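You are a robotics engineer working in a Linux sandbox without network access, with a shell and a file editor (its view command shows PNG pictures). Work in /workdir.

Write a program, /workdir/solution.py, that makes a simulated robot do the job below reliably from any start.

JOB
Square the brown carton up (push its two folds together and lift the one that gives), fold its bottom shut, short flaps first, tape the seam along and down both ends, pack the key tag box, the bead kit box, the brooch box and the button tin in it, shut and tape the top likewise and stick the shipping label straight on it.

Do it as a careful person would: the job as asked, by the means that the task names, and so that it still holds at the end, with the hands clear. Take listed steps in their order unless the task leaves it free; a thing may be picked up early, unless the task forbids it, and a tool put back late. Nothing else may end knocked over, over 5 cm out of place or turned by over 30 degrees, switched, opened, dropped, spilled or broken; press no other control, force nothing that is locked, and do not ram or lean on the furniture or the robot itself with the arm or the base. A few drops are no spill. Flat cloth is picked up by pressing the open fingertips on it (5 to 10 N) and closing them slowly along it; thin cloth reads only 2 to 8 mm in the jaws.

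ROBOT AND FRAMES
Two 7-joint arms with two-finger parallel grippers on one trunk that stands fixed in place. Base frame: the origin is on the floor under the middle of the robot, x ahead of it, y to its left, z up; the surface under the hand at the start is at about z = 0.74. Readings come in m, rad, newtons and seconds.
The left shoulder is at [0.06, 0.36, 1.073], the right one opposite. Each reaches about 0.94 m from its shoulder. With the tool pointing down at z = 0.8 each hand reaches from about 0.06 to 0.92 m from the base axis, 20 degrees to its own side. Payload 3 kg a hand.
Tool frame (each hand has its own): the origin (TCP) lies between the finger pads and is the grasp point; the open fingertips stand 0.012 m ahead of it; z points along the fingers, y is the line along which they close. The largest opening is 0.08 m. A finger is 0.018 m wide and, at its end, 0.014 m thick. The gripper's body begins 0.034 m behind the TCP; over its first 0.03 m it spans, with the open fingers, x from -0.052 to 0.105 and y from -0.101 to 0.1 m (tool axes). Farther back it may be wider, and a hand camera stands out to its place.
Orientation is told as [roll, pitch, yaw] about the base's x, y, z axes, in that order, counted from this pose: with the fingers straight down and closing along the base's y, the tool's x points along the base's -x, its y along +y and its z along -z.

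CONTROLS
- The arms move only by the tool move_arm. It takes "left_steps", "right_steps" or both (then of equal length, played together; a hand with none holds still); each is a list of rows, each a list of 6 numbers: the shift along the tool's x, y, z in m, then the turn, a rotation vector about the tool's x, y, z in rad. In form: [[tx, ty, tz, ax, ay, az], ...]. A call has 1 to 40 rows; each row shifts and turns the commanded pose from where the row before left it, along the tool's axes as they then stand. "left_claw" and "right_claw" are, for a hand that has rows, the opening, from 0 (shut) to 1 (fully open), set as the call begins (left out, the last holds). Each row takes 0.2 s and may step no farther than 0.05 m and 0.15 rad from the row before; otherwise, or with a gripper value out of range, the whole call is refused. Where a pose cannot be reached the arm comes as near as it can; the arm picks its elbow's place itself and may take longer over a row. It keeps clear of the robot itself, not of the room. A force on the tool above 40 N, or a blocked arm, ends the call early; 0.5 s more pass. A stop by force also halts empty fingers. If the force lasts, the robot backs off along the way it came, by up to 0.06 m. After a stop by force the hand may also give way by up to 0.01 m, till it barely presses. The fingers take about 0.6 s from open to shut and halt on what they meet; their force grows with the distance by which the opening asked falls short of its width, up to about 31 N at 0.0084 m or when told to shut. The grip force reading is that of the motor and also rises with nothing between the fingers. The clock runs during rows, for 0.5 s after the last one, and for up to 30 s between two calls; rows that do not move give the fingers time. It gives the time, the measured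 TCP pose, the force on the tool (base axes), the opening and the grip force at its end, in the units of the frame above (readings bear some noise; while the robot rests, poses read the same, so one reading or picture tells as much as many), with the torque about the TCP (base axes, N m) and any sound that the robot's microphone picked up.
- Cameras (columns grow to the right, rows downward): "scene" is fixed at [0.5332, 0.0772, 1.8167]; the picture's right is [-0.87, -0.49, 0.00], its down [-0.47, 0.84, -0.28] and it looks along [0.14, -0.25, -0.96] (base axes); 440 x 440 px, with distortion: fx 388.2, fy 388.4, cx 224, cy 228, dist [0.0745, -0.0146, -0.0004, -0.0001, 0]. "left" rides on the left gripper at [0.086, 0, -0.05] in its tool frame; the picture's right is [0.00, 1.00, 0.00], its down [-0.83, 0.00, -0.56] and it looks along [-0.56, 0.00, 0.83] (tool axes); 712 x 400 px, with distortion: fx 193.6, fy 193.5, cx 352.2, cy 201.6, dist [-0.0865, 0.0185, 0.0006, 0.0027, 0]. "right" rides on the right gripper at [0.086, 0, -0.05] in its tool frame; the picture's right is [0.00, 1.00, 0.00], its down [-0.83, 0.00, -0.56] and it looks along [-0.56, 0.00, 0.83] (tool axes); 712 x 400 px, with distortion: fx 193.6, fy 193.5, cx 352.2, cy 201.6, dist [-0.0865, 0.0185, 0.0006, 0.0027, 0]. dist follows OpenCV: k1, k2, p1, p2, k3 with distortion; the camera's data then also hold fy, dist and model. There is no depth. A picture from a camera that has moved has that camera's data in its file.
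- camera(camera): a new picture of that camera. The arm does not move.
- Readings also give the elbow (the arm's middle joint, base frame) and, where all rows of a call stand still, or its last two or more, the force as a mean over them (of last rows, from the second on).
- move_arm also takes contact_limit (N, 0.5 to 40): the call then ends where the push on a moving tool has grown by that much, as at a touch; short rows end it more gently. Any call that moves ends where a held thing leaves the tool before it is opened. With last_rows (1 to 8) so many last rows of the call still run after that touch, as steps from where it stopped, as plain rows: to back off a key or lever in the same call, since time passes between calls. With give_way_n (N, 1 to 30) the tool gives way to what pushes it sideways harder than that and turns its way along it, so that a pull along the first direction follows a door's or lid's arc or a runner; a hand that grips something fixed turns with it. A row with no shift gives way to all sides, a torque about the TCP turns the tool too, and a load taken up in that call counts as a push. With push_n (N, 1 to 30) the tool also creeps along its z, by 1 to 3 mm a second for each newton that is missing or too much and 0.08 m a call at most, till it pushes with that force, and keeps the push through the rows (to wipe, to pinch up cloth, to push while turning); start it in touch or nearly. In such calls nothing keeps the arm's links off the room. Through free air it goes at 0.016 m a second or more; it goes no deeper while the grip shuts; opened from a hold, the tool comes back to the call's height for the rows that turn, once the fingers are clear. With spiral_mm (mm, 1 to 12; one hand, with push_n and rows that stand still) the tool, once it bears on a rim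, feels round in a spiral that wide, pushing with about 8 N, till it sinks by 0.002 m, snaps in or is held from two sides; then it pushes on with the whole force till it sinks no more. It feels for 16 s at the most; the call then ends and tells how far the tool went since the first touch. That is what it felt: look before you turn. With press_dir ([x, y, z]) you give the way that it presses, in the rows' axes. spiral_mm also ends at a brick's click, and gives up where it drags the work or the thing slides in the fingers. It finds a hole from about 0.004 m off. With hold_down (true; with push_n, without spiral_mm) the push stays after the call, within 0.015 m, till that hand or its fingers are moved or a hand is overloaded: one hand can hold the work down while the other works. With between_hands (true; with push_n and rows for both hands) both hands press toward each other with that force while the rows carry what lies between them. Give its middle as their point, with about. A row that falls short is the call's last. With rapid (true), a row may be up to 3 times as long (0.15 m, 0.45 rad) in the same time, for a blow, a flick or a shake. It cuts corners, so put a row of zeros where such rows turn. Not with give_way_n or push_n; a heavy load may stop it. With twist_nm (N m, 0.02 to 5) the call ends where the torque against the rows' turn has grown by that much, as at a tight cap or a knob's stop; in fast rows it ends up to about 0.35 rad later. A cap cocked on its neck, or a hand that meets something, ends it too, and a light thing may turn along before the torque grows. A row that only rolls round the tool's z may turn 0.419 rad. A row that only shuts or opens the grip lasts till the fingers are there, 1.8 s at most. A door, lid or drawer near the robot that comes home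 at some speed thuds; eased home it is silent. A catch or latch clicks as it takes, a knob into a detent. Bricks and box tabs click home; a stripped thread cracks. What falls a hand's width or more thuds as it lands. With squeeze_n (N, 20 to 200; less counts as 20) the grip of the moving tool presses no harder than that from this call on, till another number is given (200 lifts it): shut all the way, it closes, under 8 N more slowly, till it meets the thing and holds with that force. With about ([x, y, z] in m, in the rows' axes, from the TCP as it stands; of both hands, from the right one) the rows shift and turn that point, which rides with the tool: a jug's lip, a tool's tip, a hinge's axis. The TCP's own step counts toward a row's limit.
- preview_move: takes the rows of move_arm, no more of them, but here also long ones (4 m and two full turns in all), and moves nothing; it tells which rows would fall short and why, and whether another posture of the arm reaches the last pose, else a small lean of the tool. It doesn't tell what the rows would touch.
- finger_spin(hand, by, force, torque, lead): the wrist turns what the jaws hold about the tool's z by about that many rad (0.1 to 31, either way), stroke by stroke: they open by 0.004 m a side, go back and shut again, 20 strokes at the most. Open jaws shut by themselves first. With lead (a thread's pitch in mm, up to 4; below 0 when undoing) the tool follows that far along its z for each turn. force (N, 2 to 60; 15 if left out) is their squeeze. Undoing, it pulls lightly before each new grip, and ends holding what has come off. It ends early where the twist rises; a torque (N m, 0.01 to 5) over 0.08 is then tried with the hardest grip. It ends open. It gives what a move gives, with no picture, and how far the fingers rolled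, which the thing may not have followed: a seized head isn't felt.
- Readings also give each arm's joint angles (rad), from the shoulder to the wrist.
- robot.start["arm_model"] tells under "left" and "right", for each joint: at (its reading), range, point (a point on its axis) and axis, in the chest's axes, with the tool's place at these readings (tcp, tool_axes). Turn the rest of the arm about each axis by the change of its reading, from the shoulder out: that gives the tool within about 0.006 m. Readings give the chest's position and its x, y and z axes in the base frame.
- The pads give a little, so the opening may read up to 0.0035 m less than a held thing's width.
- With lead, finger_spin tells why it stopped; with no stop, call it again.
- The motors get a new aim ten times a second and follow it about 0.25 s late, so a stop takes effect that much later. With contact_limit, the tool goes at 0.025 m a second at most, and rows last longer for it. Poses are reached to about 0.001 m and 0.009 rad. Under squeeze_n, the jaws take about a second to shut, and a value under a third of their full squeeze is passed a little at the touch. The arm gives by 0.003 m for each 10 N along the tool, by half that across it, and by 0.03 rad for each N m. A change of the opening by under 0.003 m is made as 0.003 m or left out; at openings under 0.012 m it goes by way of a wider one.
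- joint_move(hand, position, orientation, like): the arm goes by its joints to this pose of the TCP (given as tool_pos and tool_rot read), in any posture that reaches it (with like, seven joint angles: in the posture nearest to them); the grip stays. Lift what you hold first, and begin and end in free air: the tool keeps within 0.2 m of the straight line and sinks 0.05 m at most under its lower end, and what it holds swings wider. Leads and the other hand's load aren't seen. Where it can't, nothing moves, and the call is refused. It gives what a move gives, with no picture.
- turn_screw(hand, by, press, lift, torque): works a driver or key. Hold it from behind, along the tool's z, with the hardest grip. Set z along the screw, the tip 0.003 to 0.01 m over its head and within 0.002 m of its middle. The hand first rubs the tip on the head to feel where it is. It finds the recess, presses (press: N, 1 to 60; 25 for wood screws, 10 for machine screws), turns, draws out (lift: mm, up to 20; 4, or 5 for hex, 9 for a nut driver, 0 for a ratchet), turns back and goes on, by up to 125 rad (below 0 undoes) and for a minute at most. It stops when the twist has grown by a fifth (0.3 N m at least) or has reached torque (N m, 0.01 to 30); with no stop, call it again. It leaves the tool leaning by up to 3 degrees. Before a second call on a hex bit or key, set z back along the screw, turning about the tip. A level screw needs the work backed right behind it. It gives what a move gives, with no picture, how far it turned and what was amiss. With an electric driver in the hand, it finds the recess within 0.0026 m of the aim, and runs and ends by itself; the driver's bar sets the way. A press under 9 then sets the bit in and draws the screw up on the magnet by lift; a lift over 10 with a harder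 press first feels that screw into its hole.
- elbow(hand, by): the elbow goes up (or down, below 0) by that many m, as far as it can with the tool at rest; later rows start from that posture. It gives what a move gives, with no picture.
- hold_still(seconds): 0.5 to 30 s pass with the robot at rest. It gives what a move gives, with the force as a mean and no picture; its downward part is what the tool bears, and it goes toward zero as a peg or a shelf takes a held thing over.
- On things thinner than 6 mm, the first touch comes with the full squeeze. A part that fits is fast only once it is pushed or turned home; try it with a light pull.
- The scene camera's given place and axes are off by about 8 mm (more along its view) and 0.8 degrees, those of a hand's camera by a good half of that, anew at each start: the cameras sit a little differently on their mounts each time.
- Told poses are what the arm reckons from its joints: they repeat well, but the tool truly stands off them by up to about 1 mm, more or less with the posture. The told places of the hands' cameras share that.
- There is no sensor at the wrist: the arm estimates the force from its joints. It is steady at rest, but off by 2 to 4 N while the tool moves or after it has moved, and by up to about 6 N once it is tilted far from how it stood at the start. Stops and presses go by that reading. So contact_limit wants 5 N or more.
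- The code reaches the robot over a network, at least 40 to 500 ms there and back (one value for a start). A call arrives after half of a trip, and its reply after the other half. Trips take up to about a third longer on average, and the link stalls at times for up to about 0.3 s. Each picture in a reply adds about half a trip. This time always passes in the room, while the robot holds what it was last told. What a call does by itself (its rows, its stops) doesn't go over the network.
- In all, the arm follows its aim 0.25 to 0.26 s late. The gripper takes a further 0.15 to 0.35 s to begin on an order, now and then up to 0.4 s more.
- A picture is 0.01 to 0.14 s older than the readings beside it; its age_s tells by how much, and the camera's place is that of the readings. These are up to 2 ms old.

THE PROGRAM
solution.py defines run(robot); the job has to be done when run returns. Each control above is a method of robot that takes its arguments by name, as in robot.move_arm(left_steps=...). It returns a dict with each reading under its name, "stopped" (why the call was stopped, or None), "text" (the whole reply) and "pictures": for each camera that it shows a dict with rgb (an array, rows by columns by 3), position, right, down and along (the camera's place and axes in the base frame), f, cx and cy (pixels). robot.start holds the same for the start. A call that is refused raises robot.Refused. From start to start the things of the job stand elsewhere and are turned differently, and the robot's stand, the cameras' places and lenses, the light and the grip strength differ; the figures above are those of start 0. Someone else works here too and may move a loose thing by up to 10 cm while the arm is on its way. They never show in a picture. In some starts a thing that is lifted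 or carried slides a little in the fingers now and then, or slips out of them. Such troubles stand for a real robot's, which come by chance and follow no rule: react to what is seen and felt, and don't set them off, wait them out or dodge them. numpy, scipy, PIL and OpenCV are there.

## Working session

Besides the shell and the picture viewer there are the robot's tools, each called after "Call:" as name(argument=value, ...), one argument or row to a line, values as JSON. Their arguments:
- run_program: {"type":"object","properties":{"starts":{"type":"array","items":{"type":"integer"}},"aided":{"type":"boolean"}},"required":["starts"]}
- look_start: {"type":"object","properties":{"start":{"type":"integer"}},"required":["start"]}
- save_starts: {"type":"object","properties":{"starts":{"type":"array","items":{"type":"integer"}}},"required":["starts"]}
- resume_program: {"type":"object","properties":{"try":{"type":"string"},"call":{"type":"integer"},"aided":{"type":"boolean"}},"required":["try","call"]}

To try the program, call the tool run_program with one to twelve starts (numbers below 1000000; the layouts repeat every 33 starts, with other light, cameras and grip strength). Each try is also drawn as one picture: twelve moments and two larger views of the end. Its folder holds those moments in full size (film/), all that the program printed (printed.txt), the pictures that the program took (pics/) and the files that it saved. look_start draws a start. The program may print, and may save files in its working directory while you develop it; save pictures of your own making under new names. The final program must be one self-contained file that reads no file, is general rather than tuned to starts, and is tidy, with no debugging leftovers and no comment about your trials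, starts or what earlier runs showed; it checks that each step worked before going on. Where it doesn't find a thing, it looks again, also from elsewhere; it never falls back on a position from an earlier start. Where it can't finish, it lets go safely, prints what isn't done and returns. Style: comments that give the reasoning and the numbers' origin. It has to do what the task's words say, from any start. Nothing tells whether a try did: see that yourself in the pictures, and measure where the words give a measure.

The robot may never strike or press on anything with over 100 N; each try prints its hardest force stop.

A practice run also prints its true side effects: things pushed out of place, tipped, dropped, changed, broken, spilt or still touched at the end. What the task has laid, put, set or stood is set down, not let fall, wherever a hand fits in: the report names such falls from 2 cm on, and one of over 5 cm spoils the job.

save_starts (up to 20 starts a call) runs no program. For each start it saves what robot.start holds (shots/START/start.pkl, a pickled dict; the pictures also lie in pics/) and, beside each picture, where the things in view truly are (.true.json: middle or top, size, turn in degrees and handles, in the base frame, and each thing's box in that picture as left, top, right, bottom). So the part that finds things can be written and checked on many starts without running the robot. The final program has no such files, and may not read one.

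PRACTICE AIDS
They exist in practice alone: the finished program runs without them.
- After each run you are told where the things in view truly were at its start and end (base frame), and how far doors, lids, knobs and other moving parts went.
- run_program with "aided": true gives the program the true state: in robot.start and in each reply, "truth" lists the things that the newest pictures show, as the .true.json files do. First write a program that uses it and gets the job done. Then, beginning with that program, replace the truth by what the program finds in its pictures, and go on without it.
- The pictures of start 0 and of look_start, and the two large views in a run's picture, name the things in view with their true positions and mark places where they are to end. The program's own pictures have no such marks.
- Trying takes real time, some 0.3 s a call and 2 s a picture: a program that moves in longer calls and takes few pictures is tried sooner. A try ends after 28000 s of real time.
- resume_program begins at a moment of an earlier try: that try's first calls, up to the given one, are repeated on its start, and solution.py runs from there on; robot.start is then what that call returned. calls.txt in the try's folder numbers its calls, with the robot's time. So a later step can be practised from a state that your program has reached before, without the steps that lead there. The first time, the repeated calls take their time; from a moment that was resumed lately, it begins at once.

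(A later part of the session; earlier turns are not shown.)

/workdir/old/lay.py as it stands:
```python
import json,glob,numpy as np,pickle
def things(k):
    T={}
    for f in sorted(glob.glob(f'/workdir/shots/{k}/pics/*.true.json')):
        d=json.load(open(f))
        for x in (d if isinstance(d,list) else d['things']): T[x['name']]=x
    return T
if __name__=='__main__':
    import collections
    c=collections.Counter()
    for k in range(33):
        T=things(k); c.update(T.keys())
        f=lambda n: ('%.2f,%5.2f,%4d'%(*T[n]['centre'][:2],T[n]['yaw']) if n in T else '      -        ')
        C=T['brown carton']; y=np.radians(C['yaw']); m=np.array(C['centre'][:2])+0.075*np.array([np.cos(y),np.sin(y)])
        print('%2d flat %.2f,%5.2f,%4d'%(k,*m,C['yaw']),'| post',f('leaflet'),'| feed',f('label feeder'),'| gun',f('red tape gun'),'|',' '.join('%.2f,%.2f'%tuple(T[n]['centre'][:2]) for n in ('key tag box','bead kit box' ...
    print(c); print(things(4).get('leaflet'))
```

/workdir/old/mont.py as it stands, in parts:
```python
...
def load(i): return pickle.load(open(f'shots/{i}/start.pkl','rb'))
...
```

```bash
cd /workdir && cat src/c_poses.py
```

```text
# ---------------------------------------------------------------- the things, and how the hands meet them
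# The flat carton's frame lies on the table under its middle: x runs from the fold that gives when it
# is lifted to the other fold, y toward the top flaps. The box's frame lies in its middle: x runs
# along the seam toward the right hand, z toward the flaps that are up. Sizes are the things' own.

LEN, WID, HGT, FLAP, CARD = 0.22, 0.15, 0.101, 0.075, 0.0035
END, SIDE, TOP = LEN / 2 + CARD, WID / 2 + CARD, HGT / 2 + CARD     # outer faces, from the box's middle
ON_FLAPS, ON_BOTTOM = TABLE + FLAP + HGT / 2, TABLE + 0.052         # heights of the standing box's middle
FLAPS = {'right': (1, 0), 'left': (-1, 0), 'far': (0, 1), 'near': (0, -1)}      # outward, in the box's frame
WORK_YAW, TAPE_YAW = -87, -53           # headings of the seam at which the arms have most freedom
TIP = vec(-0.009, 0, 0.012)             # the fingertips' edge on the side away from the camera
FINGERTIP = vec(0, 0, 0.012)
OUTWARD = {'left': -1, 'right': 1}      # each hand's side, along the carton's x


def together(stages):
    """Turns a list of poses for both hands into a path for each hand."""
    return {hand: [stage[hand] for stage in stages] for hand in stages[0]}


def rolled(frame, angle):
    return frame @ pose(rotation=turn((1, 0, 0), angle))


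def leaning(lean, camera):
    """The fingers down and by `lean` toward the level direction `camera`, on which side the camera is."""
    return axes(vec(*camera, 0) * sind(lean) - UP * cosd(lean), vec(*camera, 0) * cosd(lean) + UP * sind(lean))


def drag_pose(hand, frame, reach, height):
    """Shut fingertips `height` over the flat carton, `reach` to their side of the frame."""
    end = OUTWARD[hand]
    return frame @ placed((end * reach, 0, 2 * CARD + height), leaning(0, (end, 0)), FINGERTIP)


def fold_poses(flat, angle, press, rise=0., down=0.):
    """The hands on the two folds when the tube is open by `angle` and its lower wall rises by `rise`
    toward the left. They press `press` into the folds, and the right hand `down` along its wall."""
    span = LEN + 0.002
    foot = vec(span / 2 - WID / 2 * cosd(min(angle, 90)), 0, CARD)      # keeps the tube's middle in place
    wall = vec(cosd(angle - rise), 0, sind(angle - rise))
    left_fold = foot + span * vec(-cosd(rise), 0, sind(rise))
    right_fold = foot + (WID - down) * wall
    # The left hand leans back before the rising wall, but keeps its camera higher than the goods. In the
    # end the wall lies against the hand's body, 0.043 m beside and 0.057 m behind the fingertips.
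    back = np.clip(angle - 50, 0, 20)
    height = 0.018 * sind(back) + np.interp(angle, (45, 70), (0, 0.012))
    slope = cosd(angle) / sind(angle) if angle > 45 else 1.
    body = (height + 0.043 * sind(back) + 0.057 * cosd(back)) * slope - 0.043 * cosd(back) + 0.057 * sind(back)
    left = left_fold + vec(press - CARD * sind(angle) + min(height * slope, body), 0, height - CARD)
    # The right hand leans over the tube and hooks its fingers round the fold, to push it down as well.
    over = np.interp(angle, (35, 75), (0, 44))
    lap = np.interp(angle, (40, 70), (CARD, 0.009))
    right = right_fold + vec(CARD * sind(angle) - press, 0, 0.6 * CARD * sind(over))
    return {'left': flat @ placed(left, leaning(-back, (-1, 0)), TIP),
            'right': flat @ placed(right, leaning(over, (1, 0)), TIP - (0, 0, lap))}


def clamp_pose(hand, box, along, press, near):
    """A hand with its open fingertips end-on against its end wall, `along` from the middle toward the box's z,
    where its camera is. Set across the wall's width, the four fingertips also hold the tube square. They
    slip if they lean much, so the wrist is only 10 degrees higher and `near` degrees nearer to the robot."""
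    end, camera = OUTWARD[hand], box[:3, 2]
    lean = camera @ (10 * UP + near * np.cross(box[:3, 0], UP))
    # At 0.04 m from the middle, the hand's body clears the table while the box lies on its side.
    point = at(box, (end * (END - press + 0.009 * abs(sind(lean))), 0.04, along))
    return placed(point, axes(-end * cosd(lean) * box[:3, 0] - sind(lean) * camera, camera), FINGERTIP)


def roll_paths(hand, box, goal, along):
    """A hand's ways of clamping the box, taking it up, round its seam by a quarter turn and down to `goal`."""
    high = TABLE + np.hypot(SIDE, HGT / 2 + FLAP) + 0.025
    first, last = raised(box, high - box[2, 3]), raised(goal, high - goal[2, 3])
    way = [box] + [blend(first, last, share) for share in sweep(0, 1, 1 / 9)] + [goal]
    return [[clamp_pose(hand, box, along, -0.025, near)] + [clamp_pose(hand, T, along, 0.006, near) for T in way]
            + [clamp_pose(hand, goal, along, -0.02, near)] for near in (-8, 0, 8)]


def on_flap(flap, angle, radius):
    """The point of the box that lies `radius` from a flap's crease when that is folded in by `angle`."""
    outward = vec(*FLAPS[flap], 0)
    crease = outward * (END - CARD / 2, SIDE - CARD / 2, 0) + UP * HGT / 2
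    return crease + radius * (UP * cosd(angle) - outward * sind(angle))


def flap_pose(box, flap, angle, radius=FLAP + 0.0005, beside=0.):
    """The right hand's fingertips on the outside of a flap that is folded by `angle`: `radius` from its crease
    and then `beside` outward. They press down by 0.003 m, which is 8 N and keeps the light box in place."""
    outward = vec(*FLAPS[flap], 0)
    face = outward * cosd(angle) + UP * sind(angle)
    point = on_flap(flap, angle, radius) + face * CARD / 2 + outward * beside - UP * 0.003
    if outward[0]:
        # Leaning so, the hand with its camera fits between the upright long flaps down to 0.02 m under the rim.
        return box @ placed(point + (0, 0.012, -CARD), leaning(22, (0, 1)), TIP)
    # A lean lifts the camera over the far flap, which is folded first.
    return box @ placed(point, leaning(15 if flap == 'near' else 0, (0, 1)), FINGERTIP)


def brace_pose(box, height):
    """The right hand's open fingertips `height` over the edge of the upright far flap."""
    return box @ placed(on_flap('far', 0, FLAP + height) + (0.04, 0, 0), leaning(0, (0, 1)), FINGERTIP)


def opening_pose(box, angle):
    """The left hand's fingertips as they draw the near flap outward to `angle` (below 0): first by its edge,
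    pressing on it, and farther round with their own edge on its inner face."""
    radius = np.interp(angle, (-115, -85, -50, 0), (0.068, 0.07, FLAP - 0.002, FLAP + 0.0005))
    lift = 0.009 * max(0., -cosd(angle) / sind(-angle)) if angle < -90 else 0.
    return box @ placed(on_flap('near', angle, radius) + (-0.02, 0, lift - 0.003), leaning(0, (0, -1)), FINGERTIP)


def raising_pose(box, angle, radius=0.06):
    """The left hand's fingertips outside the near flap, leaning so that they can get under it."""
    return box @ placed(on_flap('near', angle, radius) + (-0.02, 0, 0), leaning(-45, (0, -1)), FINGERTIP)


def spin_pose(hand, frame, reach):
    """A hand with its open fingers against the wall that lies `reach` to its side of the frame. Only their
    flat sides grip, so the right hand stands upright; the left one leans out, to leave the wrists room."""
    end = OUTWARD[hand]
    lean, roll, depth = (2, 8, 0.022) if hand == 'right' else (-25, 20, 0.03)
    return frame @ placed((end * reach, 0, TOP - depth), turn((1, 0, 0), roll) @ leaning(lean, (end, 0)), TIP)


def hold_pose(box, height):
    """The left hand with one finger on each long flap, leaning away from where the gun comes."""
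    return box @ placed((-0.09, 0, TOP + height), leaning(45, (1, 0)), TIP)


# The gun's frame lies in its middle: x from the handle to the roller, z up while it lies on the table.
# It is taken next to the roll, where the roller has the least leverage on the grip.
GUN_GRIP = pose((-0.04, -0.0165, 0), leaning(28, (1, 0)))
ROLLER, ROLLER_RADIUS, GUN_MIDDLE = vec(0.141, -0.05, 0), 0.012, 0.029


def gun_pose(box, x, z, lean):
    """The gun with its roller's rim x beyond the box's end and z over its top, and its handle `lean` ahead."""
    rotation = axes((0, -1, 0), (sind(lean), 0, -cosd(lean)))
    return box @ placed((END + ROLLER_RADIUS + x, 0, TOP + ROLLER_RADIUS + z), rotation, ROLLER)


def tape_way(box):
    """The gun's way: down beside the end wall, up it, round the corner without touching it, along the seam
    to beyond its middle, and up till the tape parts. The leans keep the roll off the box and the table."""
    return [gun_pose(box, *stage) for stage in (
        (0.04, 0.07, -56), (0.012, -0.064, -56), (0.006, -0.012, -56), (0, 0.01, -35), (-0.024, 0.008, -10),
        (-0.14, 0, -10), (-0.095, 0.11, -20))]


def packing_pose(box, y, height, lean):
    """The left hand in the box, its body along it and its camera over the opened near flap."""
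    return box @ pose((0, y, TABLE + height - box[2, 3]), leaning(lean, (0, -1)))


def pinch_pose(frame, x, z, pitch, side):
    """Shut fingertips at x and z of a label's frame (x runs toward the end that isn't held), pointing down by
    `pitch`, one finger over the other, with the camera to that `side`."""
    return frame @ placed((x, 0, z), axes((cosd(pitch), 0, -sind(pitch)), (0, side, 0)), FINGERTIP)


def rub_pose(frame, x, z):
    """The right hand's open fingertips across a label that lies at that frame."""
    return frame @ placed((x, 0, z), leaning(0, (1, 0)), FINGERTIP)
```

```bash
cd /workdir && cat dev/ph.py
```

```text
def true_flat(r):
    t=r.truth['brown carton']; return level(*t['centre'][:2],TABLE,t['yaw'])@pose((0.075,0,0))
def true_box(r,xh=(0.3,-1,0)):
    """upright box from the walls seen"""
    T={}; xh=np.array(xh,float)
    for cam in ('scene','right','left'):
        r.camera(camera=cam); T.update({n:r.truth[n] for n in r.fresh})
        if 'back wall' in T and 'brown carton' in T: break
    c={n:np.array(T[n]['centre']) for n in ('brown carton','back wall','left wall','right wall') if n in T}
    if 'back wall' in T: u=np.array(T['back wall']['pivot'])-c['back wall']
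    else: u=turn(UP,T['brown carton']['yaw'])[:,0]
    u[2]=0; u=unit(u)*np.sign(u@xh)
    if 'brown carton' in c and 'back wall' in c: m=(c['brown carton']+c['back wall'])/2
    elif 'left wall' in c and 'right wall' in c: m=(c['left wall']+c['right wall'])/2
    else: m=np.array(T['inside']['top']); m[2]=c['brown carton'][2]
    B=level(*m,heading(u)); log('  BOX',np.round(m,4),round(heading(u),1),sorted(c)); return B
def square_up(r,b,C):
    st=lambda a,p=0.003,rise=0,down=0: fold_poses(C,a,p,rise,down)
    pre={h:raised(T,0.08) for h,T in st(0,-0.012).items()}
    main=together([st(a) for a in range(20,136,5)])
    b.prepare('left',[pre['left'],st(0)['left']]+main['left'][:19])
    b.prepare('right',[pre['right'],st(0)['right']]+main['right'])
    b.move(pre,opening={'left':0.04,'right':0.04})
    b.move(st(0,-0.012),step=0.012)
    b.move(st(0,0.007),step=0.004)
    def lifted(p):
        H=st(0,p); H['left']=shifted(H['left'],UP*0.04+C[:3,0]*0.002); return H
    b.move(lifted(0.007),step=0.006)
    b.move(lifted(0.017),step=0.003); r.tell()
    def press(a): return max(0.004,0.017-0.075*(1-cosd(a))*1.1)
    b.move(together([st(14,press(14),10),st(18,press(18),5),st(22,press(22),0)]),step=0.006)
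    b.move(together([st(a,press(a)) for a in range(25,71,5)]),step=0.01,spin=3); r.tell()
    b.move(together([st(a,0.006,down=0.003) for a in range(75,91,5)]),step=0.006); r.tell()
    b.move(together([st(a,0.006,down=0.003) for a in range(95,106,5)]),step=0.006); r.tell()
    b.move({'right':st(105,0.006,down=0.005)['right']},step=0.003)
    L=b.aim['left']
    b.move({'left':[shifted(L,-C[:3,0]*0.02+UP*0.02),shifted(L,-C[:3,0]*0.13+UP*0.15)]},step=0.02); r.tell()
    b.move({'right':[st(a,0.002,down=0.005)['right'] for a in range(110,131,5)]},step=0.008)
    b.move({'right':[st(a,0.002,down=0.004)['right'] for a in (135,137)]},step=0.004); r.tell()
    b.move({'right':[st(a,0.0,down=0.003)['right'] for a in range(130,79,-5)]},step=0.012)
    b.move({'right':shifted(b.aim['right'],C[:3,0]*0.03+UP*0.06)},step=0.01); r.tell()
def RX(a): return pose(rotation=turn((1,0,0),a))
def turn_over(r,b,box,goal,along):
    way=quarter_turn(box,goal); P={}
    for h in HANDS:
        opts=[[clamp_pose(h,box,along,-0.025,n)]+[clamp_pose(h,B,along,0.006,n) for B in way]+[clamp_pose(h,goal,along,-0.02,n)] for n in (-8,0,8)]
        P[h]=opts[b.easiest(h,opts)]
        b.prepare(h,P[h])
    b.move({h:P[h][0] for h in HANDS},opening={h:0.035 for h in HANDS})
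    b.move({h:P[h][1] for h in HANDS},step=0.006); r.tell()
    b.move({h:P[h][2:-2] for h in HANDS},step=0.02,spin=5); r.tell()
    b.move({h:P[h][-2] for h in HANDS},step=0.008); r.tell()
    b.move({h:P[h][-1] for h in HANDS},step=0.008)
    b.move({h:shifted(P[h][-1],UP*0.15+(1 if h=='right' else -1)*0.02*goal[:3,0]) for h in HANDS}); r.tell()
def park(b,h):
    T=pose((0.4,0.4 if h=='left' else -0.55,1.15),DOWN)
    b.move({h:b.overhead(h,b.aim[h])}); b.swing(h,T,best_posture(h,[T,T])[0])
def edge_stroke(r,b,B,out,gap):
    S=[flap_pose(B,out,a,FLAP+0.0005) for a in sweep(0,90,6)]; over=raised(S[0],0.02)
    b.move({'right':raised(b.aim['right'],max(0,over[2,3]-b.aim['right'][2,3]))})
    b.move({'right':over},opening={'right':gap})
    b.move({'right':S[0]},step=0.01)
    b.move({'right':S[1:]},step=0.012); r.tell()
    b.move({'right':S[-3:4:-2]},step=0.02)
def crease(r,b,B,out,g=0.012,d=0.0175):
    P=lambda a: flap_pose(B,out,a,0.042,0.029) if a<=90 else flap_pose(B,out,a,0.028,0.015)
    b.move({'right':P(30)},opening={'right':0.03})
    b.move({'right':[P(a) for a in (*sweep(36,90,9),100,110,120)]},step=0.012)
    try: b.move({'right':raised(flap_pose(B,out,90,g/2-CARD/2-0.001),0.001-d)},opening={'right':g})
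    except Trouble as e: log(e)
    r.hold_still(seconds=5); r.tell()
    b.move({'right':P(120)},opening={'right':0.03},dwell=1)
    b.move({'right':[P(a) for a in (100,80,60)]},step=0.02); r.tell(tag='REST')
def fold_flaps(r,b,B):
    b.prepare('right',[flap_pose(B,o,a,FLAP) for o in ((1,0),(-1,0),(0,1),(0,-1)) for a in (0,90,0)])
    for out in ((1,0),(-1,0)):
        edge_stroke(r,b,B,out,0); crease(r,b,B,out)
    B=true_box(r)
    for out in ((0,1),(0,-1)): edge_stroke(r,b,B,out,0.05)
    r.tell()
def true_gun(r,b):
    T=level(0.55,-0.5,1.05,150)@pose(rotation=DOWN); b.prepare('right',[T,T]); b.move({'right':T}); r.tell('right')
    t=r.truth['red tape gun']; return level(*t['centre'][:2],TABLE+GUN_MIDDLE,t['yaw'])
def spin_box(r,b,box,goal,by):
    """turn by `by` degrees (negative)"""
    done=0.
    while abs(by-done)>1:
        now=level(*(box[:3,3]+(goal[:3,3]-box[:3,3])*done/by),heading(box[:3,0])+done)
        psi=heading(now[:3,0]); first=wrap(psi+77,90)-77
        if by<0 and first<-119: first+=90
        if by>0 and first>-35: first-=90
        reach=END if round((first-psi)/90)%2==0 else SIDE
        part=np.clip(by-done,-122-first,-32-first)
        way=[level(*(box[:3,3]+(goal[:3,3]-box[:3,3])*(done+a)/by),first+a) for a in sweep(0,part,6)]
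        P={h:[raised(spin_pose(h,way[0],reach+0.025),0.07),spin_pose(h,way[0],reach+0.025)]+[spin_pose(h,F,reach-0.004) for F in way]+[spin_pose(h,way[-1],reach+0.025),raised(spin_pose(h,way[-1],reach+0.025),0.07)] for h in HANDS}
        for h in HANDS: b.prepare(h,P[h])
        b.move({h:P[h][:2] for h in HANDS},opening={h:0.06 for h in HANDS},step=0.03)
        b.move({h:P[h][2] for h in HANDS},step=0.006)
        b.move({h:P[h][3:-2] for h in HANDS},step=0.02,spin=6)
        b.move({h:P[h][-2:] for h in HANDS},step=0.015); r.tell()
        done+=part
RR=ROLLER_RADIUS
def pass_path(B,l0=-54,l1=-20,l2=-10,lc=-64,xe=-0.045,depth=0.055):
    g=lambda x,z,l:gun_pose(B,x,z,l)
    return [g(END+RR+0.04,TOP+0.08,l0),g(END+RR+0.02,TOP-depth,l0),g(END+RR,TOP-depth,l0),g(END+RR,TOP,l0)]+[g(END+RR*cosd(a),TOP+RR*sind(a),l0+(l1-l0)*a/90) for a in (30,60,90)]+[g(END-0.04,TOP+RR,l2),g(xe,TOP+RR,l2),g(xe,TOP+RR,lc),g(xe+0.03,TOP+0.08,lc)]
def take_gun(r,b,gun,P):
    H=gun@GUN_GRIP; up=raised(H,0.27); app=raised(P[0],max(0,1.05-P[0][2,3]))
    ways=[[up,level(0.7,-0.45,1.08,heading(gun[:3,0])+m)@GUN_GRIP,app] for m in (-70,0,60)]
    opts=[[raised(H,0.1),H]+w+P+w[::-1]+[H] for w in ways]
    i=b.easiest('right',opts); b.prepare('right',opts[i]); log('way',i)
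    b.move({'right':raised(H,0.07)},opening={'right':0.05})
    b.move({'right':H},step=0.015); b.grip({'right':0})
    b.move({'right':raised(H,0.03)},step=0.01)
    b.move({'right':ways[i]},step=0.03,spin=6); r.tell()
    return ways[i]
def heard(b,what):
    return sum(l.count(what) for l in b.now['text'].split('\n') if l.startswith('heard'))
def feel(b,hand,direction,want,give,reach):
    b.move({hand:b.aim[hand]},dwell=1); free=b.force(hand); gone=0
    while gone<reach:
        F=(free-b.force(hand))@direction
        if abs(F-want)<1.5: return gone
        d=min((want-F)*give,0.004); gone+=d
        b.move({hand:shifted(b.aim[hand],d*direction)},dwell=2)
    raise Trouble('nothing felt')
def tape_way(B):
    g=lambda x,z,l:gun_pose(B,x,z,l)
    return [g(END+RR+0.04,TOP+0.08,-56),g(END+RR+0.012,TOP-0.052,-56),g(END+RR+0.006,TOP,-56),g(END+RR,TOP+RR+0.01,-35),g(END-0.012,TOP+RR+0.008,-10),g(-0.015,TOP+RR,-10),g(0.03,TOP+RR+0.11,-20)]
def tape_pass(r,b,B):
    P=tape_way(B); rips=0
    b.move({'right':P[:2]},step=0.02)
    log('wall',feel(b,'right',-B[:3,0],7,0.0007,0.03))
    b.move({'right':raised(b.aim['right'],0.047)},step=0.005)
    b.move({'right':P[2:5]},step=0.012,spin=5)
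    log('top',feel(b,'right',-UP,8,0.0004,0.02))
    b.move({'right':shifted(b.aim['right'],-B[:3,0]*(END+0.003))},step=0.008)
    b.move({'right':[raised(b.aim['right'],0.02),P[-1]]},step=0.015)
    r.tell('left')
def put_gun(r,b,gun,way):
    H=gun@GUN_GRIP
    b.move({'right':way[::-1]},step=0.03,spin=6)
    b.move({'right':raised(H,0.02)},step=0.02)
    b.move({'right':H},step=0.005)
    b.grip({'right':0.05})
    b.move({'right':raised(H,0.15)},step=0.02); r.tell('right')
def hold(r,b,B):
    b.prepare('left',[hold_pose(B,0.08),hold_pose(B,0)])
    b.move({'left':hold_pose(B,0.07)},opening={'left':0.08})
    b.move({'left':hold_pose(B,-0.007)},step=0.008)
def unhold(r,b,B):
    b.move({'left':hold_pose(B,0.07)},step=0.015); r.tell('left')
    b.move({'left':b.overhead('left',b.aim['left'])})
def spin_box(r,b,box,goal,by):
    want=heading(box[:3,0])+by; first_time=True
    def both(F,reach,h=0.): return {k:raised(spin_pose(k,F,reach),h) for k in HANDS}
    while abs(by)>3:
        psi=heading(box[:3,0]); first=wrap(psi+77,90)-77
        if by<0 and first<-117: first+=90
        if by>0 and first>-37: first-=90
        reach=END if round((first-psi)/90)%2==0 else SIDE
        part=np.clip(by,-124-first,-30-first)
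        way=[level(*(box[:3,3]+(goal[:3,3]-box[:3,3])*a/part),first+a) for a in sweep(0,part,6)]
        if first_time:
            for h in HANDS: b.prepare(h,[raised(spin_pose(h,way[0],END+0.025),0.07)]+[spin_pose(h,level(*box[:3,3],a),END) for a in (*sweep(first,-124,15),*sweep(-124,-30,15))])
        else:
            b.move(together([both(level(*box[:3,3],a),END+0.025,0.07) for a in sweep(last,first,15)]))
        first_time=False
        b.move(together([both(way[0],reach+0.025,0.07),both(way[0],reach+0.025)]),opening={h:0.06 for h in HANDS},step=0.03)
        b.move(both(way[0],reach-0.005),step=0.006)
        b.move(together([both(F,reach-0.005) for F in way]),step=0.02,spin=6)
        b.move(together([both(way[-1],reach+0.025),both(way[-1],reach+0.025,0.07)]),step=0.015)
        last=first+part
        box=true_box(r,turn(UP,psi+part)[:,0]); by=by-part-wrap(heading(box[:3,0])-psi-part)
    return true_box(r)
def edge_pose(box,outward,angle,rotation,aside=0.,press=0.003):
    o=vec(*outward,0); along=UP*cosd(angle)-o*sind(angle)
    p=o*(END-CARD/2,SIDE-CARD/2,0)+(FLAP+0.0005)*along+UP*(HGT/2-press)+vec(aside,0,0)
    return box@placed(p,rotation,(0,0,0.012))
def splay(r,b,B,long=-62,short=-36):
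    RL=axes((sind(15),0,-cosd(15)),(-1,0,0)); RS=axes((0,0,-1),(1,0,0)); RY=axes((0,0,-1),(0,1,0))
    L=[edge_pose(B,(-1,0),a,RL) for a in sweep(0,short,6)]
    S=[edge_pose(B,(1,0),a,RS) for a in sweep(0,short,6)]
    N=[[edge_pose(B,(0,s),a,RY,0.06) for a in sweep(0,long,6)] for s in (1,-1)]
    b.prepare('left',[raised(L[0],0.03)]+L)
    b.prepare('right',N[0]+N[1]+S)
    b.move({'left':raised(L[0],0.02)},opening={'left':0.05}); b.move({'left':L[0]},step=0.005)
    for P in N:
        b.move({'right':raised(P[0],0.025)},opening={'right':0.0})
        b.move({'right':P[0]},step=0.008)
        b.move({'right':P[1:]},step=0.012); r.tell()
        b.move({'right':raised(P[-1],0.07)},step=0.02); r.tell(tag='rest')
    b.move({'right':raised(S[0],0.025)},opening={'right':0.05})
    b.move({'right':S[0]},step=0.008)
    b.move({'left':L[1:],'right':S[1:]},step=0.012); r.tell()
    b.move({'left':raised(L[-1],0.07),'right':raised(S[-1],0.07)},step=0.02); r.tell(tag='rest')
def slot_pose(box,x,y,z,lean,tilt):
    """TCP at x,y and z above the table; the wrist leans to -y, and by tilt to -x"""
    R=axes((0,sind(lean),-cosd(lean)),(0,1,0))
    return box@pose((x,y,z-box[2,3]),turn((0,1,0),-tilt)@R)
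def lid_pose(box,angle,radius,lean):
    """right fingertips at `angle` about the near long flap's crease"""
    p=vec(0.03,-(SIDE-CARD/2)+radius*sind(angle),HGT/2+radius*cosd(angle))
    return box@placed(p,axes((0,sind(lean),-cosd(lean)),(0,-1,0)),(0,0,0.012))
def steady(r,b,B):
    L=edge_pose(B,(-1,0),0,axes((sind(12),0,-cosd(12)),(-1,0,0)),press=-0.004)
    b.prepare('left',[raised(L,0.03),L])
    b.move({'left':raised(L,0.02)},opening={'left':0.07}); b.move({'left':L},step=0.01)
    log('steady',feel(b,'left',-UP,15,0.0004,0.02))
def open_lid(r,b,B):
    P=[lid_pose(B,20,0.1,0)]+[lid_pose(B,a,0.055,0) for a in sweep(20,-125,10)]
    b.prepare('right',P); steady(r,b,B)
    b.move({'right':P[0]},opening={'right':0.05})
    b.move({'right':P[1:]},step=0.012); r.tell()
    r.hold_still(seconds=5); r.tell()
    b.move({'right':[lid_pose(B,a,0.055,0) for a in sweep(-120,-40,10)]+[lid_pose(B,-20,0.11,0)]},step=0.015); r.tell(tag='rest')
    b.move({'left':raised(b.aim['left'],0.05)},step=0.015); r.tell()
def close_lid(r,b,B,to=30,hold=True):
    P=[lid_pose(B,-50,0.16,45),lid_pose(B,-100,0.105,45)]+[lid_pose(B,a,0.06,45) for a in sweep(-100,to,10)]
    b.prepare('right',P)
    if hold: steady(r,b,B)
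    b.move({'right':P[:2]},opening={'right':0.05},step=0.02)
    b.move({'right':P[2:]},step=0.012); r.tell()
    b.move({'right':[lid_pose(B,a,0.06,45) for a in sweep(to,-30,10)]+[lid_pose(B,-30,0.13,45)]},step=0.015); r.tell(tag='rest')
    if hold: b.move({'left':raised(b.aim['left'],0.05)},step=0.015); r.tell()
def slot_pose(box,y,z,lean):
    return box@pose((0,y,z-box[2,3]),axes((0,-sind(lean),-cosd(lean)),(0,-1,0)))
def pack(r,b,B,hand,x,y,top,yaws,off,yy,z,lean,gap,depth=0.012):
    R=slot_pose(B,yy,z,lean); E=slot_pose(B,min(yy,-0.02),z+0.004,lean); opts=[]
    for yaw in yaws:
        G=level(x,y,top+0.012-depth,yaw)@pose((off,0,0),axes((0,0,-1),(1,0,0)))
        opts.append([raised(G,0.05),G,raised(G,0.23),raised(E,1.0-z),raised(E,0.96-z),E,R])
    P=opts[b.easiest(hand,opts)]; b.prepare(hand,P)
    b.move({hand:P[0]},opening={hand:0.075}); b.move({hand:P[1]},step=0.015); b.grip({hand:0},squeeze_n=20)
    b.move({hand:P[2:5]}); r.tell(hand); b.move({hand:P[5:]},step=0.01,contact_limit=8); r.tell(hand)
    b.grip({hand:gap}); b.move({hand:P[5:3:-1]},step=0.015); r.tell(hand)
    log([ (n,r.truth[n]['centre'],r.truth[n]['tilt']) for n in r.fresh if n.endswith(('box','tin'))])
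def label_pose(frame,x,z,pitch,side):
    """closed fingertips at x,z of frame (x from the held end to the free end)"""
    return frame@placed((x,0,z),axes((cosd(pitch),0,-sind(pitch)),(0,side,0)),(0,0,0.012))
def look_at(b,hand,point,eye,right=None):
    """camera of hand at eye looking at point"""
    along=unit(vec(*point)-eye); CAM=pose((0.086,0,-0.05),axes((-0.56,0,0.83),(0,1,0)))
    opts=[]
    for s in (1,-1):
        T=pose(eye,axes(along,s*np.cross(along,UP)))@inv(CAM); opts.append([T,T])
    T=opts[b.easiest(hand,opts)][0]; b.prepare(hand,[T,T]); b.move({hand:T})
def lab(r,tag,cams=('left','right')):
    for c in cams: r.camera(camera=c)
    t=r.truth.get('shipping label'); log('  LABEL',tag,r.n,{k:t[k] for k in ('centre','yaw','tilt','foot_top_z','size')} if t else None)
```

```bash
cd /workdir && cat dev/hooks.py dev/x7.py dev/cam.py mk.sh lg.sh lq.sh kk.py kt.py lay.py v.py col.py
```

```text
import pickle, json, time
LOG=open('log.txt','a')
def fmt(x):
    if isinstance(x,np.ndarray): return '['+' '.join(('%.4f'%v).rstrip('0').rstrip('.') for v in x.ravel())+']'
    if isinstance(x,float): return '%.4g'%x
    return str(x)
def log(*a):
    print(*[fmt(x) for x in a],file=LOG); LOG.flush()
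class Proxy:
    """logs each call"""
    def __init__(s,robot,base=0):
        s.r=robot; s.start=robot.start; s.Refused=robot.Refused; s.n=base; s.truth={}; s.fresh=[]; s.note(robot.start); s.quiet=False
    def note(s,r):
        if r.get('truth') is not None:
            s.fresh=[t['name'].replace('brown carton ','') for t in r['truth']]
            for n,t in zip(s.fresh,r['truth']): s.truth[n]=t
    def __getattr__(s,name):
        def f(**kw):
            try: r=getattr(s.r,name)(**kw)
            except s.Refused as e:
                log('  REFUSED',name,str(e)[:200]); s.n+=1; raise
            s.n+=1
            if name=='camera': s.note(r); return r
            if name=='preview_move': return r
            hs=[h for h in HANDS if h+'_steps' in kw or kw.get('hand')==h]
            out='#%d t%.0f %s'%(s.n,r['time_s'],'' if name=='move_arm' else name)
            for h in hs:
                out+=' %s %s F%s w%.4f'%(h[0].upper(),fmt(np.round(r[h+'_tool_pos'],3)),fmt(np.round(r[h+'_contact_force'],1)),r[h+'_width'])
                if name=='joint_move': out+=' q'+fmt(np.round(r[h+'_joint angles'],2))
            extra=[l for l in r['text'].split('\n') if l and not l.startswith(('time_s','left','right','chest','stops so far'))]
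            log(out,('>> '+' | '.join(extra)[:200]) if extra else '')
            return r
        return f
    def tell(s,c='scene',tag=''):
        s.camera(camera=c); T=s.truth; out=[]
        for n in s.fresh:
            if 'now' in T[n]: out.append('%s=%.0f'%(''.join(w[0] for w in n.split()),T[n]['now']))
        out.sort()
        for n in ('brown carton','red tape gun'):
            if n in s.fresh: out.append('%s %s yaw %s tilt %s'%(n.split()[-1],T[n]['centre'],T[n]['yaw'],T[n]['tilt']))
        log('  TRUTH#%d'%s.n,tag,' '.join(out))
def run(robot):
    r=Proxy(robot,229); b=Arms(r)
    B=level(0.6265,-0.2025,0.866,-51.3)@pose((0,-0.03,TOP)); s=1
    try: b.move({'left':shifted(b.aim['left'],vec(-0.05,0.1,0.1))})
    except Trouble: pass
    R=lambda x,z: B@placed((x,0,z),axes((-sind(10),0,-cosd(10)),(1,0,0)),(0,0,0.012))
    b.prepare('right',[R(0.16,0.06),R(0.04,0),R(-0.05,0)]); b.move({'right':R(0.16,0.06)},opening={'right':0.04})
    arc=lambda a,p: label_pose(B,0.057-0.096*cosd(a),0.096*sind(a),p,s)
    b.move({'left':[raised(arc(50,42),0.05),raised(arc(50,42),0.01)]},step=0.02); lab(r,'over')
    b.move({'left':arc(50,42)},step=0.004); lab(r,'touch')
    b.move({'left':[arc(a,42) for a in (42,34,26)]},step=0.005); lab(r,'26')
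    b.move({'left':[label_pose(B,-0.034,0.028,48,s),label_pose(B,-0.036,0.014,55,s)]},step=0.004); lab(r,'laid')
    b.move({'right':[R(0.04,0.03),R(0.04,0.005)]},step=0.012); log(feel(b,'right',-UP,7,0.0004,0.02)); lab(r,'pressed')
    b.grip({'left':0.012}); lab(r,'open')
    b.move({'left':label_pose(B,-0.07,0.02,55,s)},step=0.004); lab(r,'out')
    b.move({'left':label_pose(B,-0.15,0.1,55,s)},step=0.015); lab(r,'away')
class View:
    def __init__(s,pic):
        s.rgb=np.asarray(pic['rgb']); s.p=np.array(pic['position'],float)
        u,_,v=np.linalg.svd(np.array([pic['right'],pic['down'],pic['along']],float)); s.R=u@v
        s.K=np.array([[pic['f'],0,pic['cx']],[0,pic.get('fy',pic['f']),pic['cy']],[0,0,1.]])
        s.dist=np.array(pic.get('dist',np.zeros(5)),float)
    def project(s,P):
        q=(np.asarray(P,float)-s.p)@s.R.T
        z=np.where(q[...,2]>1e-3,q[...,2],np.nan)
        x,y=q[...,0]/z,q[...,1]/z; r2=x*x+y*y; k1,k2,p1,p2,k3=s.dist
        g=1+r2*(k1+r2*(k2+r2*k3))
        u=x*g+2*p1*x*y+p2*(r2+2*x*x); v=y*g+p1*(r2+2*y*y)+2*p2*x*y
        return np.stack([s.K[0,0]*u+s.K[0,2],s.K[1,1]*v+s.K[1,2]],-1)
    def rays(s,px):
        px=np.asarray(px,float).reshape(-1,1,2)
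        n=cv2.undistortPointsIter(px,s.K,s.dist,None,None,(cv2.TERM_CRITERIA_COUNT,30,0)).reshape(-1,2)
        return np.c_[n,np.ones(len(n))]@s.R
    def on_level(s,px,z):
        d=s.rays(px); return s.p+d*((z-s.p[2])/d[:,2])[:,None]
    def plan(s,T,xr,yr,res):
        X,Y=np.meshgrid(np.arange(xr[0],xr[1],res),np.arange(yr[0],yr[1],res))
        uv=np.nan_to_num(s.project(at(T,np.stack([X,Y,0*X],-1))),nan=-9).astype(np.float32)
        return cv2.remap(s.rgb,uv[...,0],uv[...,1],cv2.INTER_LINEAR)
#!/bin/bash
# mk.sh files... : builds solution.py from src and the given dev files
cd /workdir; cat src/*.py dev/hooks.py "$@" > solution.py; python3 -c "import ast;ast.parse(open('solution.py').read())"
#!/bin/bash
# lg.sh [start] [grep pattern] [width]
N=$(ls /workdir/runs | sort | tail -1 | cut -d_ -f1)
for R in /workdir/runs/${N}_start${1:-*}; do echo "== $R"; grep -E "${2:-.}" $R/log.txt | cut -c1-${3:-190}; done; date
#!/bin/bash
/workdir/lg.sh "$@" | sed -E 's/[a-z][tb]f=-?0 //g; s/ gun \[.*//; s/ w0.0(400|800)//g; s/ yaw/ y/; s/carton/C/; s/, /,/g'
import os,glob; os.chdir('/workdir/tmp')
for f in sorted(glob.glob('/workdir/src/[a-z]_*.py')): exec(compile(open(f).read(),f,'exec'))
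np.set_printoptions(precision=3,suppress=True,linewidth=170)
def show(h,q,path,every=4):
    tr=list(follow(h,q,path))
    for Q,P,F in tr[::every]+tr[-1:]: print(Q[0],'E',P[0,3],'W',P[0,4],'%.2f@%d'%(F.min(),F.argmin()+1))
import os; os.chdir('/workdir/tmp')
exec(open('/workdir/dev/core.py').read()); exec(open('/workdir/dev/kin.py').read())
S=pickle.load(open('/workdir/shots/1/start.pkl','rb'))
CH={h:Chain(S['arm_model'][h]) for h in HANDS}
np.set_printoptions(precision=3,suppress=True,linewidth=160)
def track(h,path,q=None,show=1,name=''):
    c=CH[h]; q=c.q0 if q is None else q
    T=c.fk(q)[0]; worst=0; mm=9
    for k,B in enumerate(path):
        n=max(1,int(max(np.linalg.norm(B[:3,3]-T[:3,3])/0.04,angle_between(T,B)/10)))
        for i in range(n):
            q,e=c.ik(blend(T,B,(i+1)/n),q,iters=14)
            worst=max(worst,e); mm=min(mm,c.margin(q).min())
        q,e=c.ik(B,q,iters=30); T=B
        if show:
            M,P,Ax=c.fk(q); print(name,h,k,q,'err %.3f'%e,'margin %.2f j%d'%(c.margin(q).min(),c.margin(q).argmin()+1),'elbow',P[3],'wrist',P[4])
    return q,worst,mm
exec(open('/workdir/dev/cam.py').read())
def loadview(f):
    f=f if f.startswith('/') else '/workdir/'+f
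    d=json.load(open(f.replace('.png','.json'))); d['rgb']=np.array(Image.open(f).convert('RGB')); return View(d)
def grid(im,xr,yr,res,st=0.02,flip=True):
    im=im.copy()
    if flip: im=np.ascontiguousarray(im[::-1])
    H=im.shape[0]; o=im.copy()
    for x in np.arange(np.ceil(xr[0]/st)*st,xr[1],st):
        u=int(round((x-xr[0])/res)); cv2.line(o,(u,0),(u,H),(255,255,255),1); cv2.putText(im,'%d'%round(x*1000),(u+2,10),0,0.33,(255,255,0),1)
    for y in np.arange(np.ceil(yr[0]/st)*st,yr[1],st):
        v=int(round((y-yr[0])/res)); v=H-1-v if flip else v; cv2.line(o,(0,v),(im.shape[1],v),(255,255,255),1); cv2.putText(im,'%d'%round(y*1000),(2,v-2),0,0.33,(255,255,0),1)
    return cv2.addWeighted(im,0.8,o,0.2,0)
def save(name,im): Image.fromarray(im).save('/workdir/tmp/'+name)
def best(h,T,n=12,seed=0):
    c=CH[h]; rng=np.random.default_rng(seed); out=[]
    for i in range(n):
        q0=c.q0 if i==0 else np.clip(c.q0+rng.normal(0,0.9,7),c.lo,c.hi)
        q,e=c.ik(T,q0,iters=70)
        if e<1e-3: out.append((c.margin(q).min(),q))
    out.sort(key=lambda x:-x[0]); return out
import json,pickle,sys,numpy as np,cv2
def truth(i):
    T={}
    for c in ('scene','left','right'):
        for t in json.load(open(f'/workdir/shots/{i}/pics/000_{c}.true.json'))['things']: T[t['name'].replace('brown carton ','')]=t
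    return T
def carton(T):
    if 'brown carton' in T: t=T['brown carton']; return np.array(t['centre'][:2]),t['yaw']
    t=T['inside']; y=t['yaw']; a=np.radians(y); return np.array(t['top'][:2])+0.045*np.array([-np.sin(a),np.cos(a)]),y
def rect(c,yaw,x0,x1,y0,y1):
    a=np.radians(yaw); R=np.array([[np.cos(a),-np.sin(a)],[np.sin(a),np.cos(a)]])
    return np.array([(x0,y0),(x1,y0),(x1,y1),(x0,y1)])@R.T+np.array(c[:2])
if __name__=='__main__':
    exec(open('/workdir/kt.py').read())
    ims=[]; res=0.0046
    for i in range(33):
        T=truth(i)
        v=loadview(f'shots/{i}/pics/000_scene.png')
        im=v.plan(pose((0,0,TABLE),Rz(-90)),(-0.42,0.78),(0.3,1.15),res)[::-1].copy(); H=im.shape[0]
        px=lambda P:np.c_[(-P[:,1]+0.42)/res,H-1-(P[:,0]-0.3)/res].round().astype(np.int32)
        c,y=carton(T); cv2.polylines(im,[px(rect(c,y,-0.111,0.261,-0.1255,0.1255))],1,(255,160,0),1)
        for n in ('key tag box','bead kit box','brooch box','button tin','label feeder'):
            if n in T:
                t=T[n]; s=t['size']; cv2.polylines(im,[px(rect(t['centre'],t['yaw'],-s[0]/2,s[0]/2,-s[1]/2,s[1]/2))],1,(255,255,255) if 'feed' in n else (0,255,0),1)
        if 'red tape gun' in T:
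            t=T['red tape gun']; cv2.polylines(im,[px(rect(t['centre'],t['yaw'],-0.153,-0.02,-0.03,-0.004)),px(rect(t['centre'],t['yaw'],-0.02,0.153,-0.062,0.062))],1,(255,0,0),1)
        else: print('no gun',i)
        for x in (0.4,0.6,0.8,1.0): im[int(H-1-(x-0.3)/res),::4]=255
        for y in (-0.6,-0.4,-0.2,0,0.2): im[::4,int((-y+0.42)/res)]=255 if y else (255,255,0)
        cv2.putText(im,str(i),(3,16),0,0.6,(255,0,0),2); ims.append(im)
    ims+=[ims[0]*0]*3
    save('a.png',np.vstack([np.hstack(ims[i:i+6]) for i in range(0,36,6)]))
import sys, numpy as np
from PIL import Image, ImageDraw
# usage: v.py out cols scale file[:x0,y0,x1,y1][:r180] ...
out,cols,scale=sys.argv[1],int(sys.argv[2]),float(sys.argv[3])
ims=[]
for f in sys.argv[4:]:
    p=f.split(':'); im=Image.open(p[0]).convert('RGB')
    for q in p[1:]:
        if q[0]=='r': im=im.rotate(int(q[1:]),expand=True)
        else: im=im.crop(tuple(map(int,q.split(','))))
    im=im.resize((int(im.width*scale),int(im.height*scale)),Image.LANCZOS)
    ImageDraw.Draw(im).text((3,3),p[0].split('/')[-1],fill='yellow')
    ims.append(im)
w=max(i.width for i in ims);h=max(i.height for i in ims)
o=Image.new('RGB',(w*cols,h*((len(ims)+cols-1)//cols)))
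for k,i in enumerate(ims): o.paste(i,(w*(k%cols),h*(k//cols)))
o.save(out)
exec(open('/workdir/kk.py').read())
HS=np.array([(0,y,-0.064,0.035) for y in (-0.07,-0.035,0,0.035,0.07)]+[(0.08,0,-0.075,0.03),(-0.02,0,-0.07,0.035),(0,0.03,-0.02,0.02),(0,-0.03,-0.02,0.02)])
def balls(hand,Q):
    """n x m x 4 spheres"""
    R,p,P,D=chain(hand,Q); out=[]
    def seg(a,b,r,n):
        for s in np.linspace(0,1,n): out.append(np.c_[a+(b-a)*s,np.full(len(a),r)])
    seg(P[:,0],P[:,2],0.065,5); seg(P[:,3],P[:,3],0.075,1)
    fz=D[:,4]*MIRROR[hand][4]
    seg(P[:,4]-fz*0.33,P[:,4],0.062,7)
    w=p-R[:,:,2]*0.207
    seg(w-R[:,:,2]*0.04,w+R[:,:,2]*0.09,0.05,4)
    for s in HS: out.append(np.c_[p+R@s[:3],np.full(len(p),s[3])])
    return np.stack(out,1)
GS=np.array([(a,-0.0165,0,0.018) for a in (-0.14,-0.11,-0.08,-0.05)]+[(0.038+0.03*cosd(t),0.007+0.03*sind(t),0,0.032) for t in range(0,360,60)]+[(0.125,-0.04,0,0.03)])
def gunballs(Ts,G):
    return np.array([np.c_[at(T@inv(G),GS[:,:3]),GS[:,3]] for T in Ts])
def gap(A,B):
    d=np.linalg.norm(A[...,:,None,:3]-B[...,None,:,:3],axis=-1)-A[...,:,None,3]-B[...,None,:,3]
    return d.min((-1,-2))
def track(h,q,path): return np.array([Q[0] for Q,_,_ in follow(h,q,path)]),densify(path)
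def half_pass(B,G,l0=-54,l1=-20,l2=-5,lc=-64,xe=-0.045,depth=0.055):
    g=lambda x,z,l:gun_pose(B,x,z,l,G)
    return [g(END+RR+0.04,TOP+0.08,l0),g(END+RR+0.02,TOP-depth,l0),g(END+RR,TOP-depth,l0),g(END+RR,TOP,l0)]+[g(END+RR*cosd(a),TOP+RR*sind(a),l0+(l1-l0)*a/90) for a in (30,60,90)]+[g(END-0.04,TOP+RR,l2),g(xe,TOP+RR,l2),g(xe,TOP+RR,lc),g(xe+0.03,TOP+0.08,lc)]
def hold_both(B,x,z,lean=40,yaw=-20):
    R=turn(UP,yaw)@axes(vec(sind(lean),0,-cosd(lean)),(0,0,1))
    return B@placed(vec(x,0,TOP+z),R,(-0.009,0,0.012))
```

```bash
cd /workdir && python3 v.py tmp/a.png 2 1.0 shots/0/pics/000_left.png shots/0/pics/000_right.png shots/9/pics/000_left.png shots/9/pics/000_right.png shots/15/pics/000_left.png shots/15/pics/000_right.png && python3 lay.py && cp tmp/a.png tmp/lay.png && python3 v.py tmp/a.png 2 1.0 shots/0/pics/000_left.png shots/0/pics/000_right.png shots/9/pics/000_left.png shots/9/pics/000_right.png shots/15/pics/000_left.png shots/15/pics/000_right.png; cat shots/0/pics/000_scene.true.json | python3 -c "
import json,sys
for t in json.load(sys.stdin)['things']: print(t)" | cut -c1-260
```

```text
no gun 0
no gun 2
no gun 6
no gun 8
no gun 10
no gun 11
no gun 12
no gun 13
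no gun 14
no gun 15
no gun 17
no gun 19
no gun 21
no gun 23
no gun 25
no gun 26
no gun 27
no gun 28
no gun 29
no gun 30
no gun 31
no gun 32
{'name': 'brown carton', 'centre': [0.649, -0.188, 0.742], 'size': [0.22, 0.101, 0.004], 'yaw': -71.0, 'tilt': 0, 'foot_top_z': [0.74, 0.743]}
{'name': 'key tag box', 'centre': [0.736, 0.196, 0.754], 'size': [0.09, 0.045, 0.028], 'yaw': 87.0, 'tilt': 0, 'foot_top_z': [0.74, 0.768]}
{'name': 'brown carton inside', 'top': [0.607, -0.202, 0.818], 'size': [0.208, 0.138], 'yaw': -71.0}
{'name': 'bead kit box', 'centre': [0.615, -0.005, 0.757], 'size': [0.085, 0.048, 0.034], 'yaw': 81.0, 'tilt': 0, 'foot_top_z': [0.74, 0.774], 'box': [196, 275, 230, 311]}
{'name': 'brooch box', 'centre': [0.767, 0.011, 0.756], 'size': [0.06, 0.05, 0.032], 'yaw': -52.0, 'tilt': 0, 'foot_top_z': [0.74, 0.772], 'box': [152, 257, 173, 283]}
{'name': 'button tin', 'centre': [0.624, 0.091, 0.754], 'size': [0.051, 0.051, 0.028], 'yaw': 59.0, 'tilt': 0, 'foot_top_z': [0.74, 0.768], 'box': [182, 313, 201, 333]}
{'name': 'shipping label', 'centre': [0.886, 0.009, 0.815], 'size': [0.076, 0.114, 0.0], 'yaw': -65.0, 'tilt': 0, 'foot_top_z': [0.814, 0.816], 'box': [97, 227, 146, 260]}
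{'name': 'brown carton left bottom flap', 'centre': [0.557, -0.182, 0.748], 'handles': [[0.537, -0.214, 0.749]], 'moves': 'turns', 'axis': [0.32, -0.95, 0.03], 'pivot': [0.593, -0.17, 0.748], 'now': 0.0, 'shut_open': [90.0, 0.0], 'box': [245, 222, 281, 277]}
{'name': 'brown carton front bottom flap', 'centre': [0.565, -0.216, 0.742], 'handles': [[0.525, -0.192, 0.742]], 'moves': 'turns', 'axis': [-0.32, 0.95, 0.0], 'pivot': [0.601, -0.204, 0.742], 'now': 0.0, 'shut_open': [90.0, 0.0], 'box': [247, 221, 281, 277]}
{'name': 'brown carton back bottom flap', 'centre': [0.613, -0.358, 0.751], 'handles': [[0.597, -0.402, 0.751]], 'moves': 'turns', 'axis': [0.32, -0.95, 0.0], 'pivot': [0.649, -0.346, 0.751], 'now': 0.0, 'shut_open': [90.0, 0.0], 'box': [256, 153, 294, 224]}
{'name': 'brown carton left wall', 'centre': [0.637, -0.154, 0.748], 'moves': 'turns', 'axis': [-0.95, -0.32, 0.0], 'pivot': [0.662, -0.225, 0.749], 'now': 2.0, 'shut_open': [90.0, 0.0], 'box': [212, 215, 255, 273]}
{'name': 'brown carton back wall', 'centre': [0.697, -0.329, 0.751], 'moves': 'turns', 'axis': [-0.95, -0.32, 0.0], 'pivot': [0.733, -0.433, 0.749], 'now': 178.0, 'shut_open': [90.0, 0.0], 'box': [221, 146, 269, 222]}
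{'name': 'brown carton left top flap', 'centre': [0.718, -0.127, 0.748], 'handles': [[0.746, -0.117, 0.748]], 'moves': 'turns', 'axis': [-0.32, 0.95, -0.03], 'pivot': [0.682, -0.139, 0.748], 'now': 0.0, 'shut_open': [90.0, 0.0], 'box': [185, 211, 222, 265]}
{'name': 'brown carton front top flap', 'centre': [0.733, -0.159, 0.742], 'handles': [[0.761, -0.149, 0.742]], 'moves': 'turns', 'axis': [0.32, -0.95, 0.0], 'pivot': [0.697, -0.171, 0.742], 'now': 0.0, 'shut_open': [90.0, 0.0], 'box': [184, 209, 222, 265]}
{'name': 'brown carton back top flap', 'centre': [0.781, -0.301, 0.751], 'handles': [[0.81, -0.291, 0.751]], 'moves': 'turns', 'axis': [-0.32, 0.95, 0.0], 'pivot': [0.745, -0.313, 0.751], 'now': 0.0, 'shut_open': [90.0, 0.0], 'box': [196, 143, 235, 213]}
{'name': 'label feeder', 'centre': [0.91, 0.02, 0.777], 'size': [0.12, 0.118, 0.075], 'yaw': -65.0, 'tilt': 0, 'foot_top_z': [0.74, 0.815], 'box': [86, 219, 140, 271]}
```

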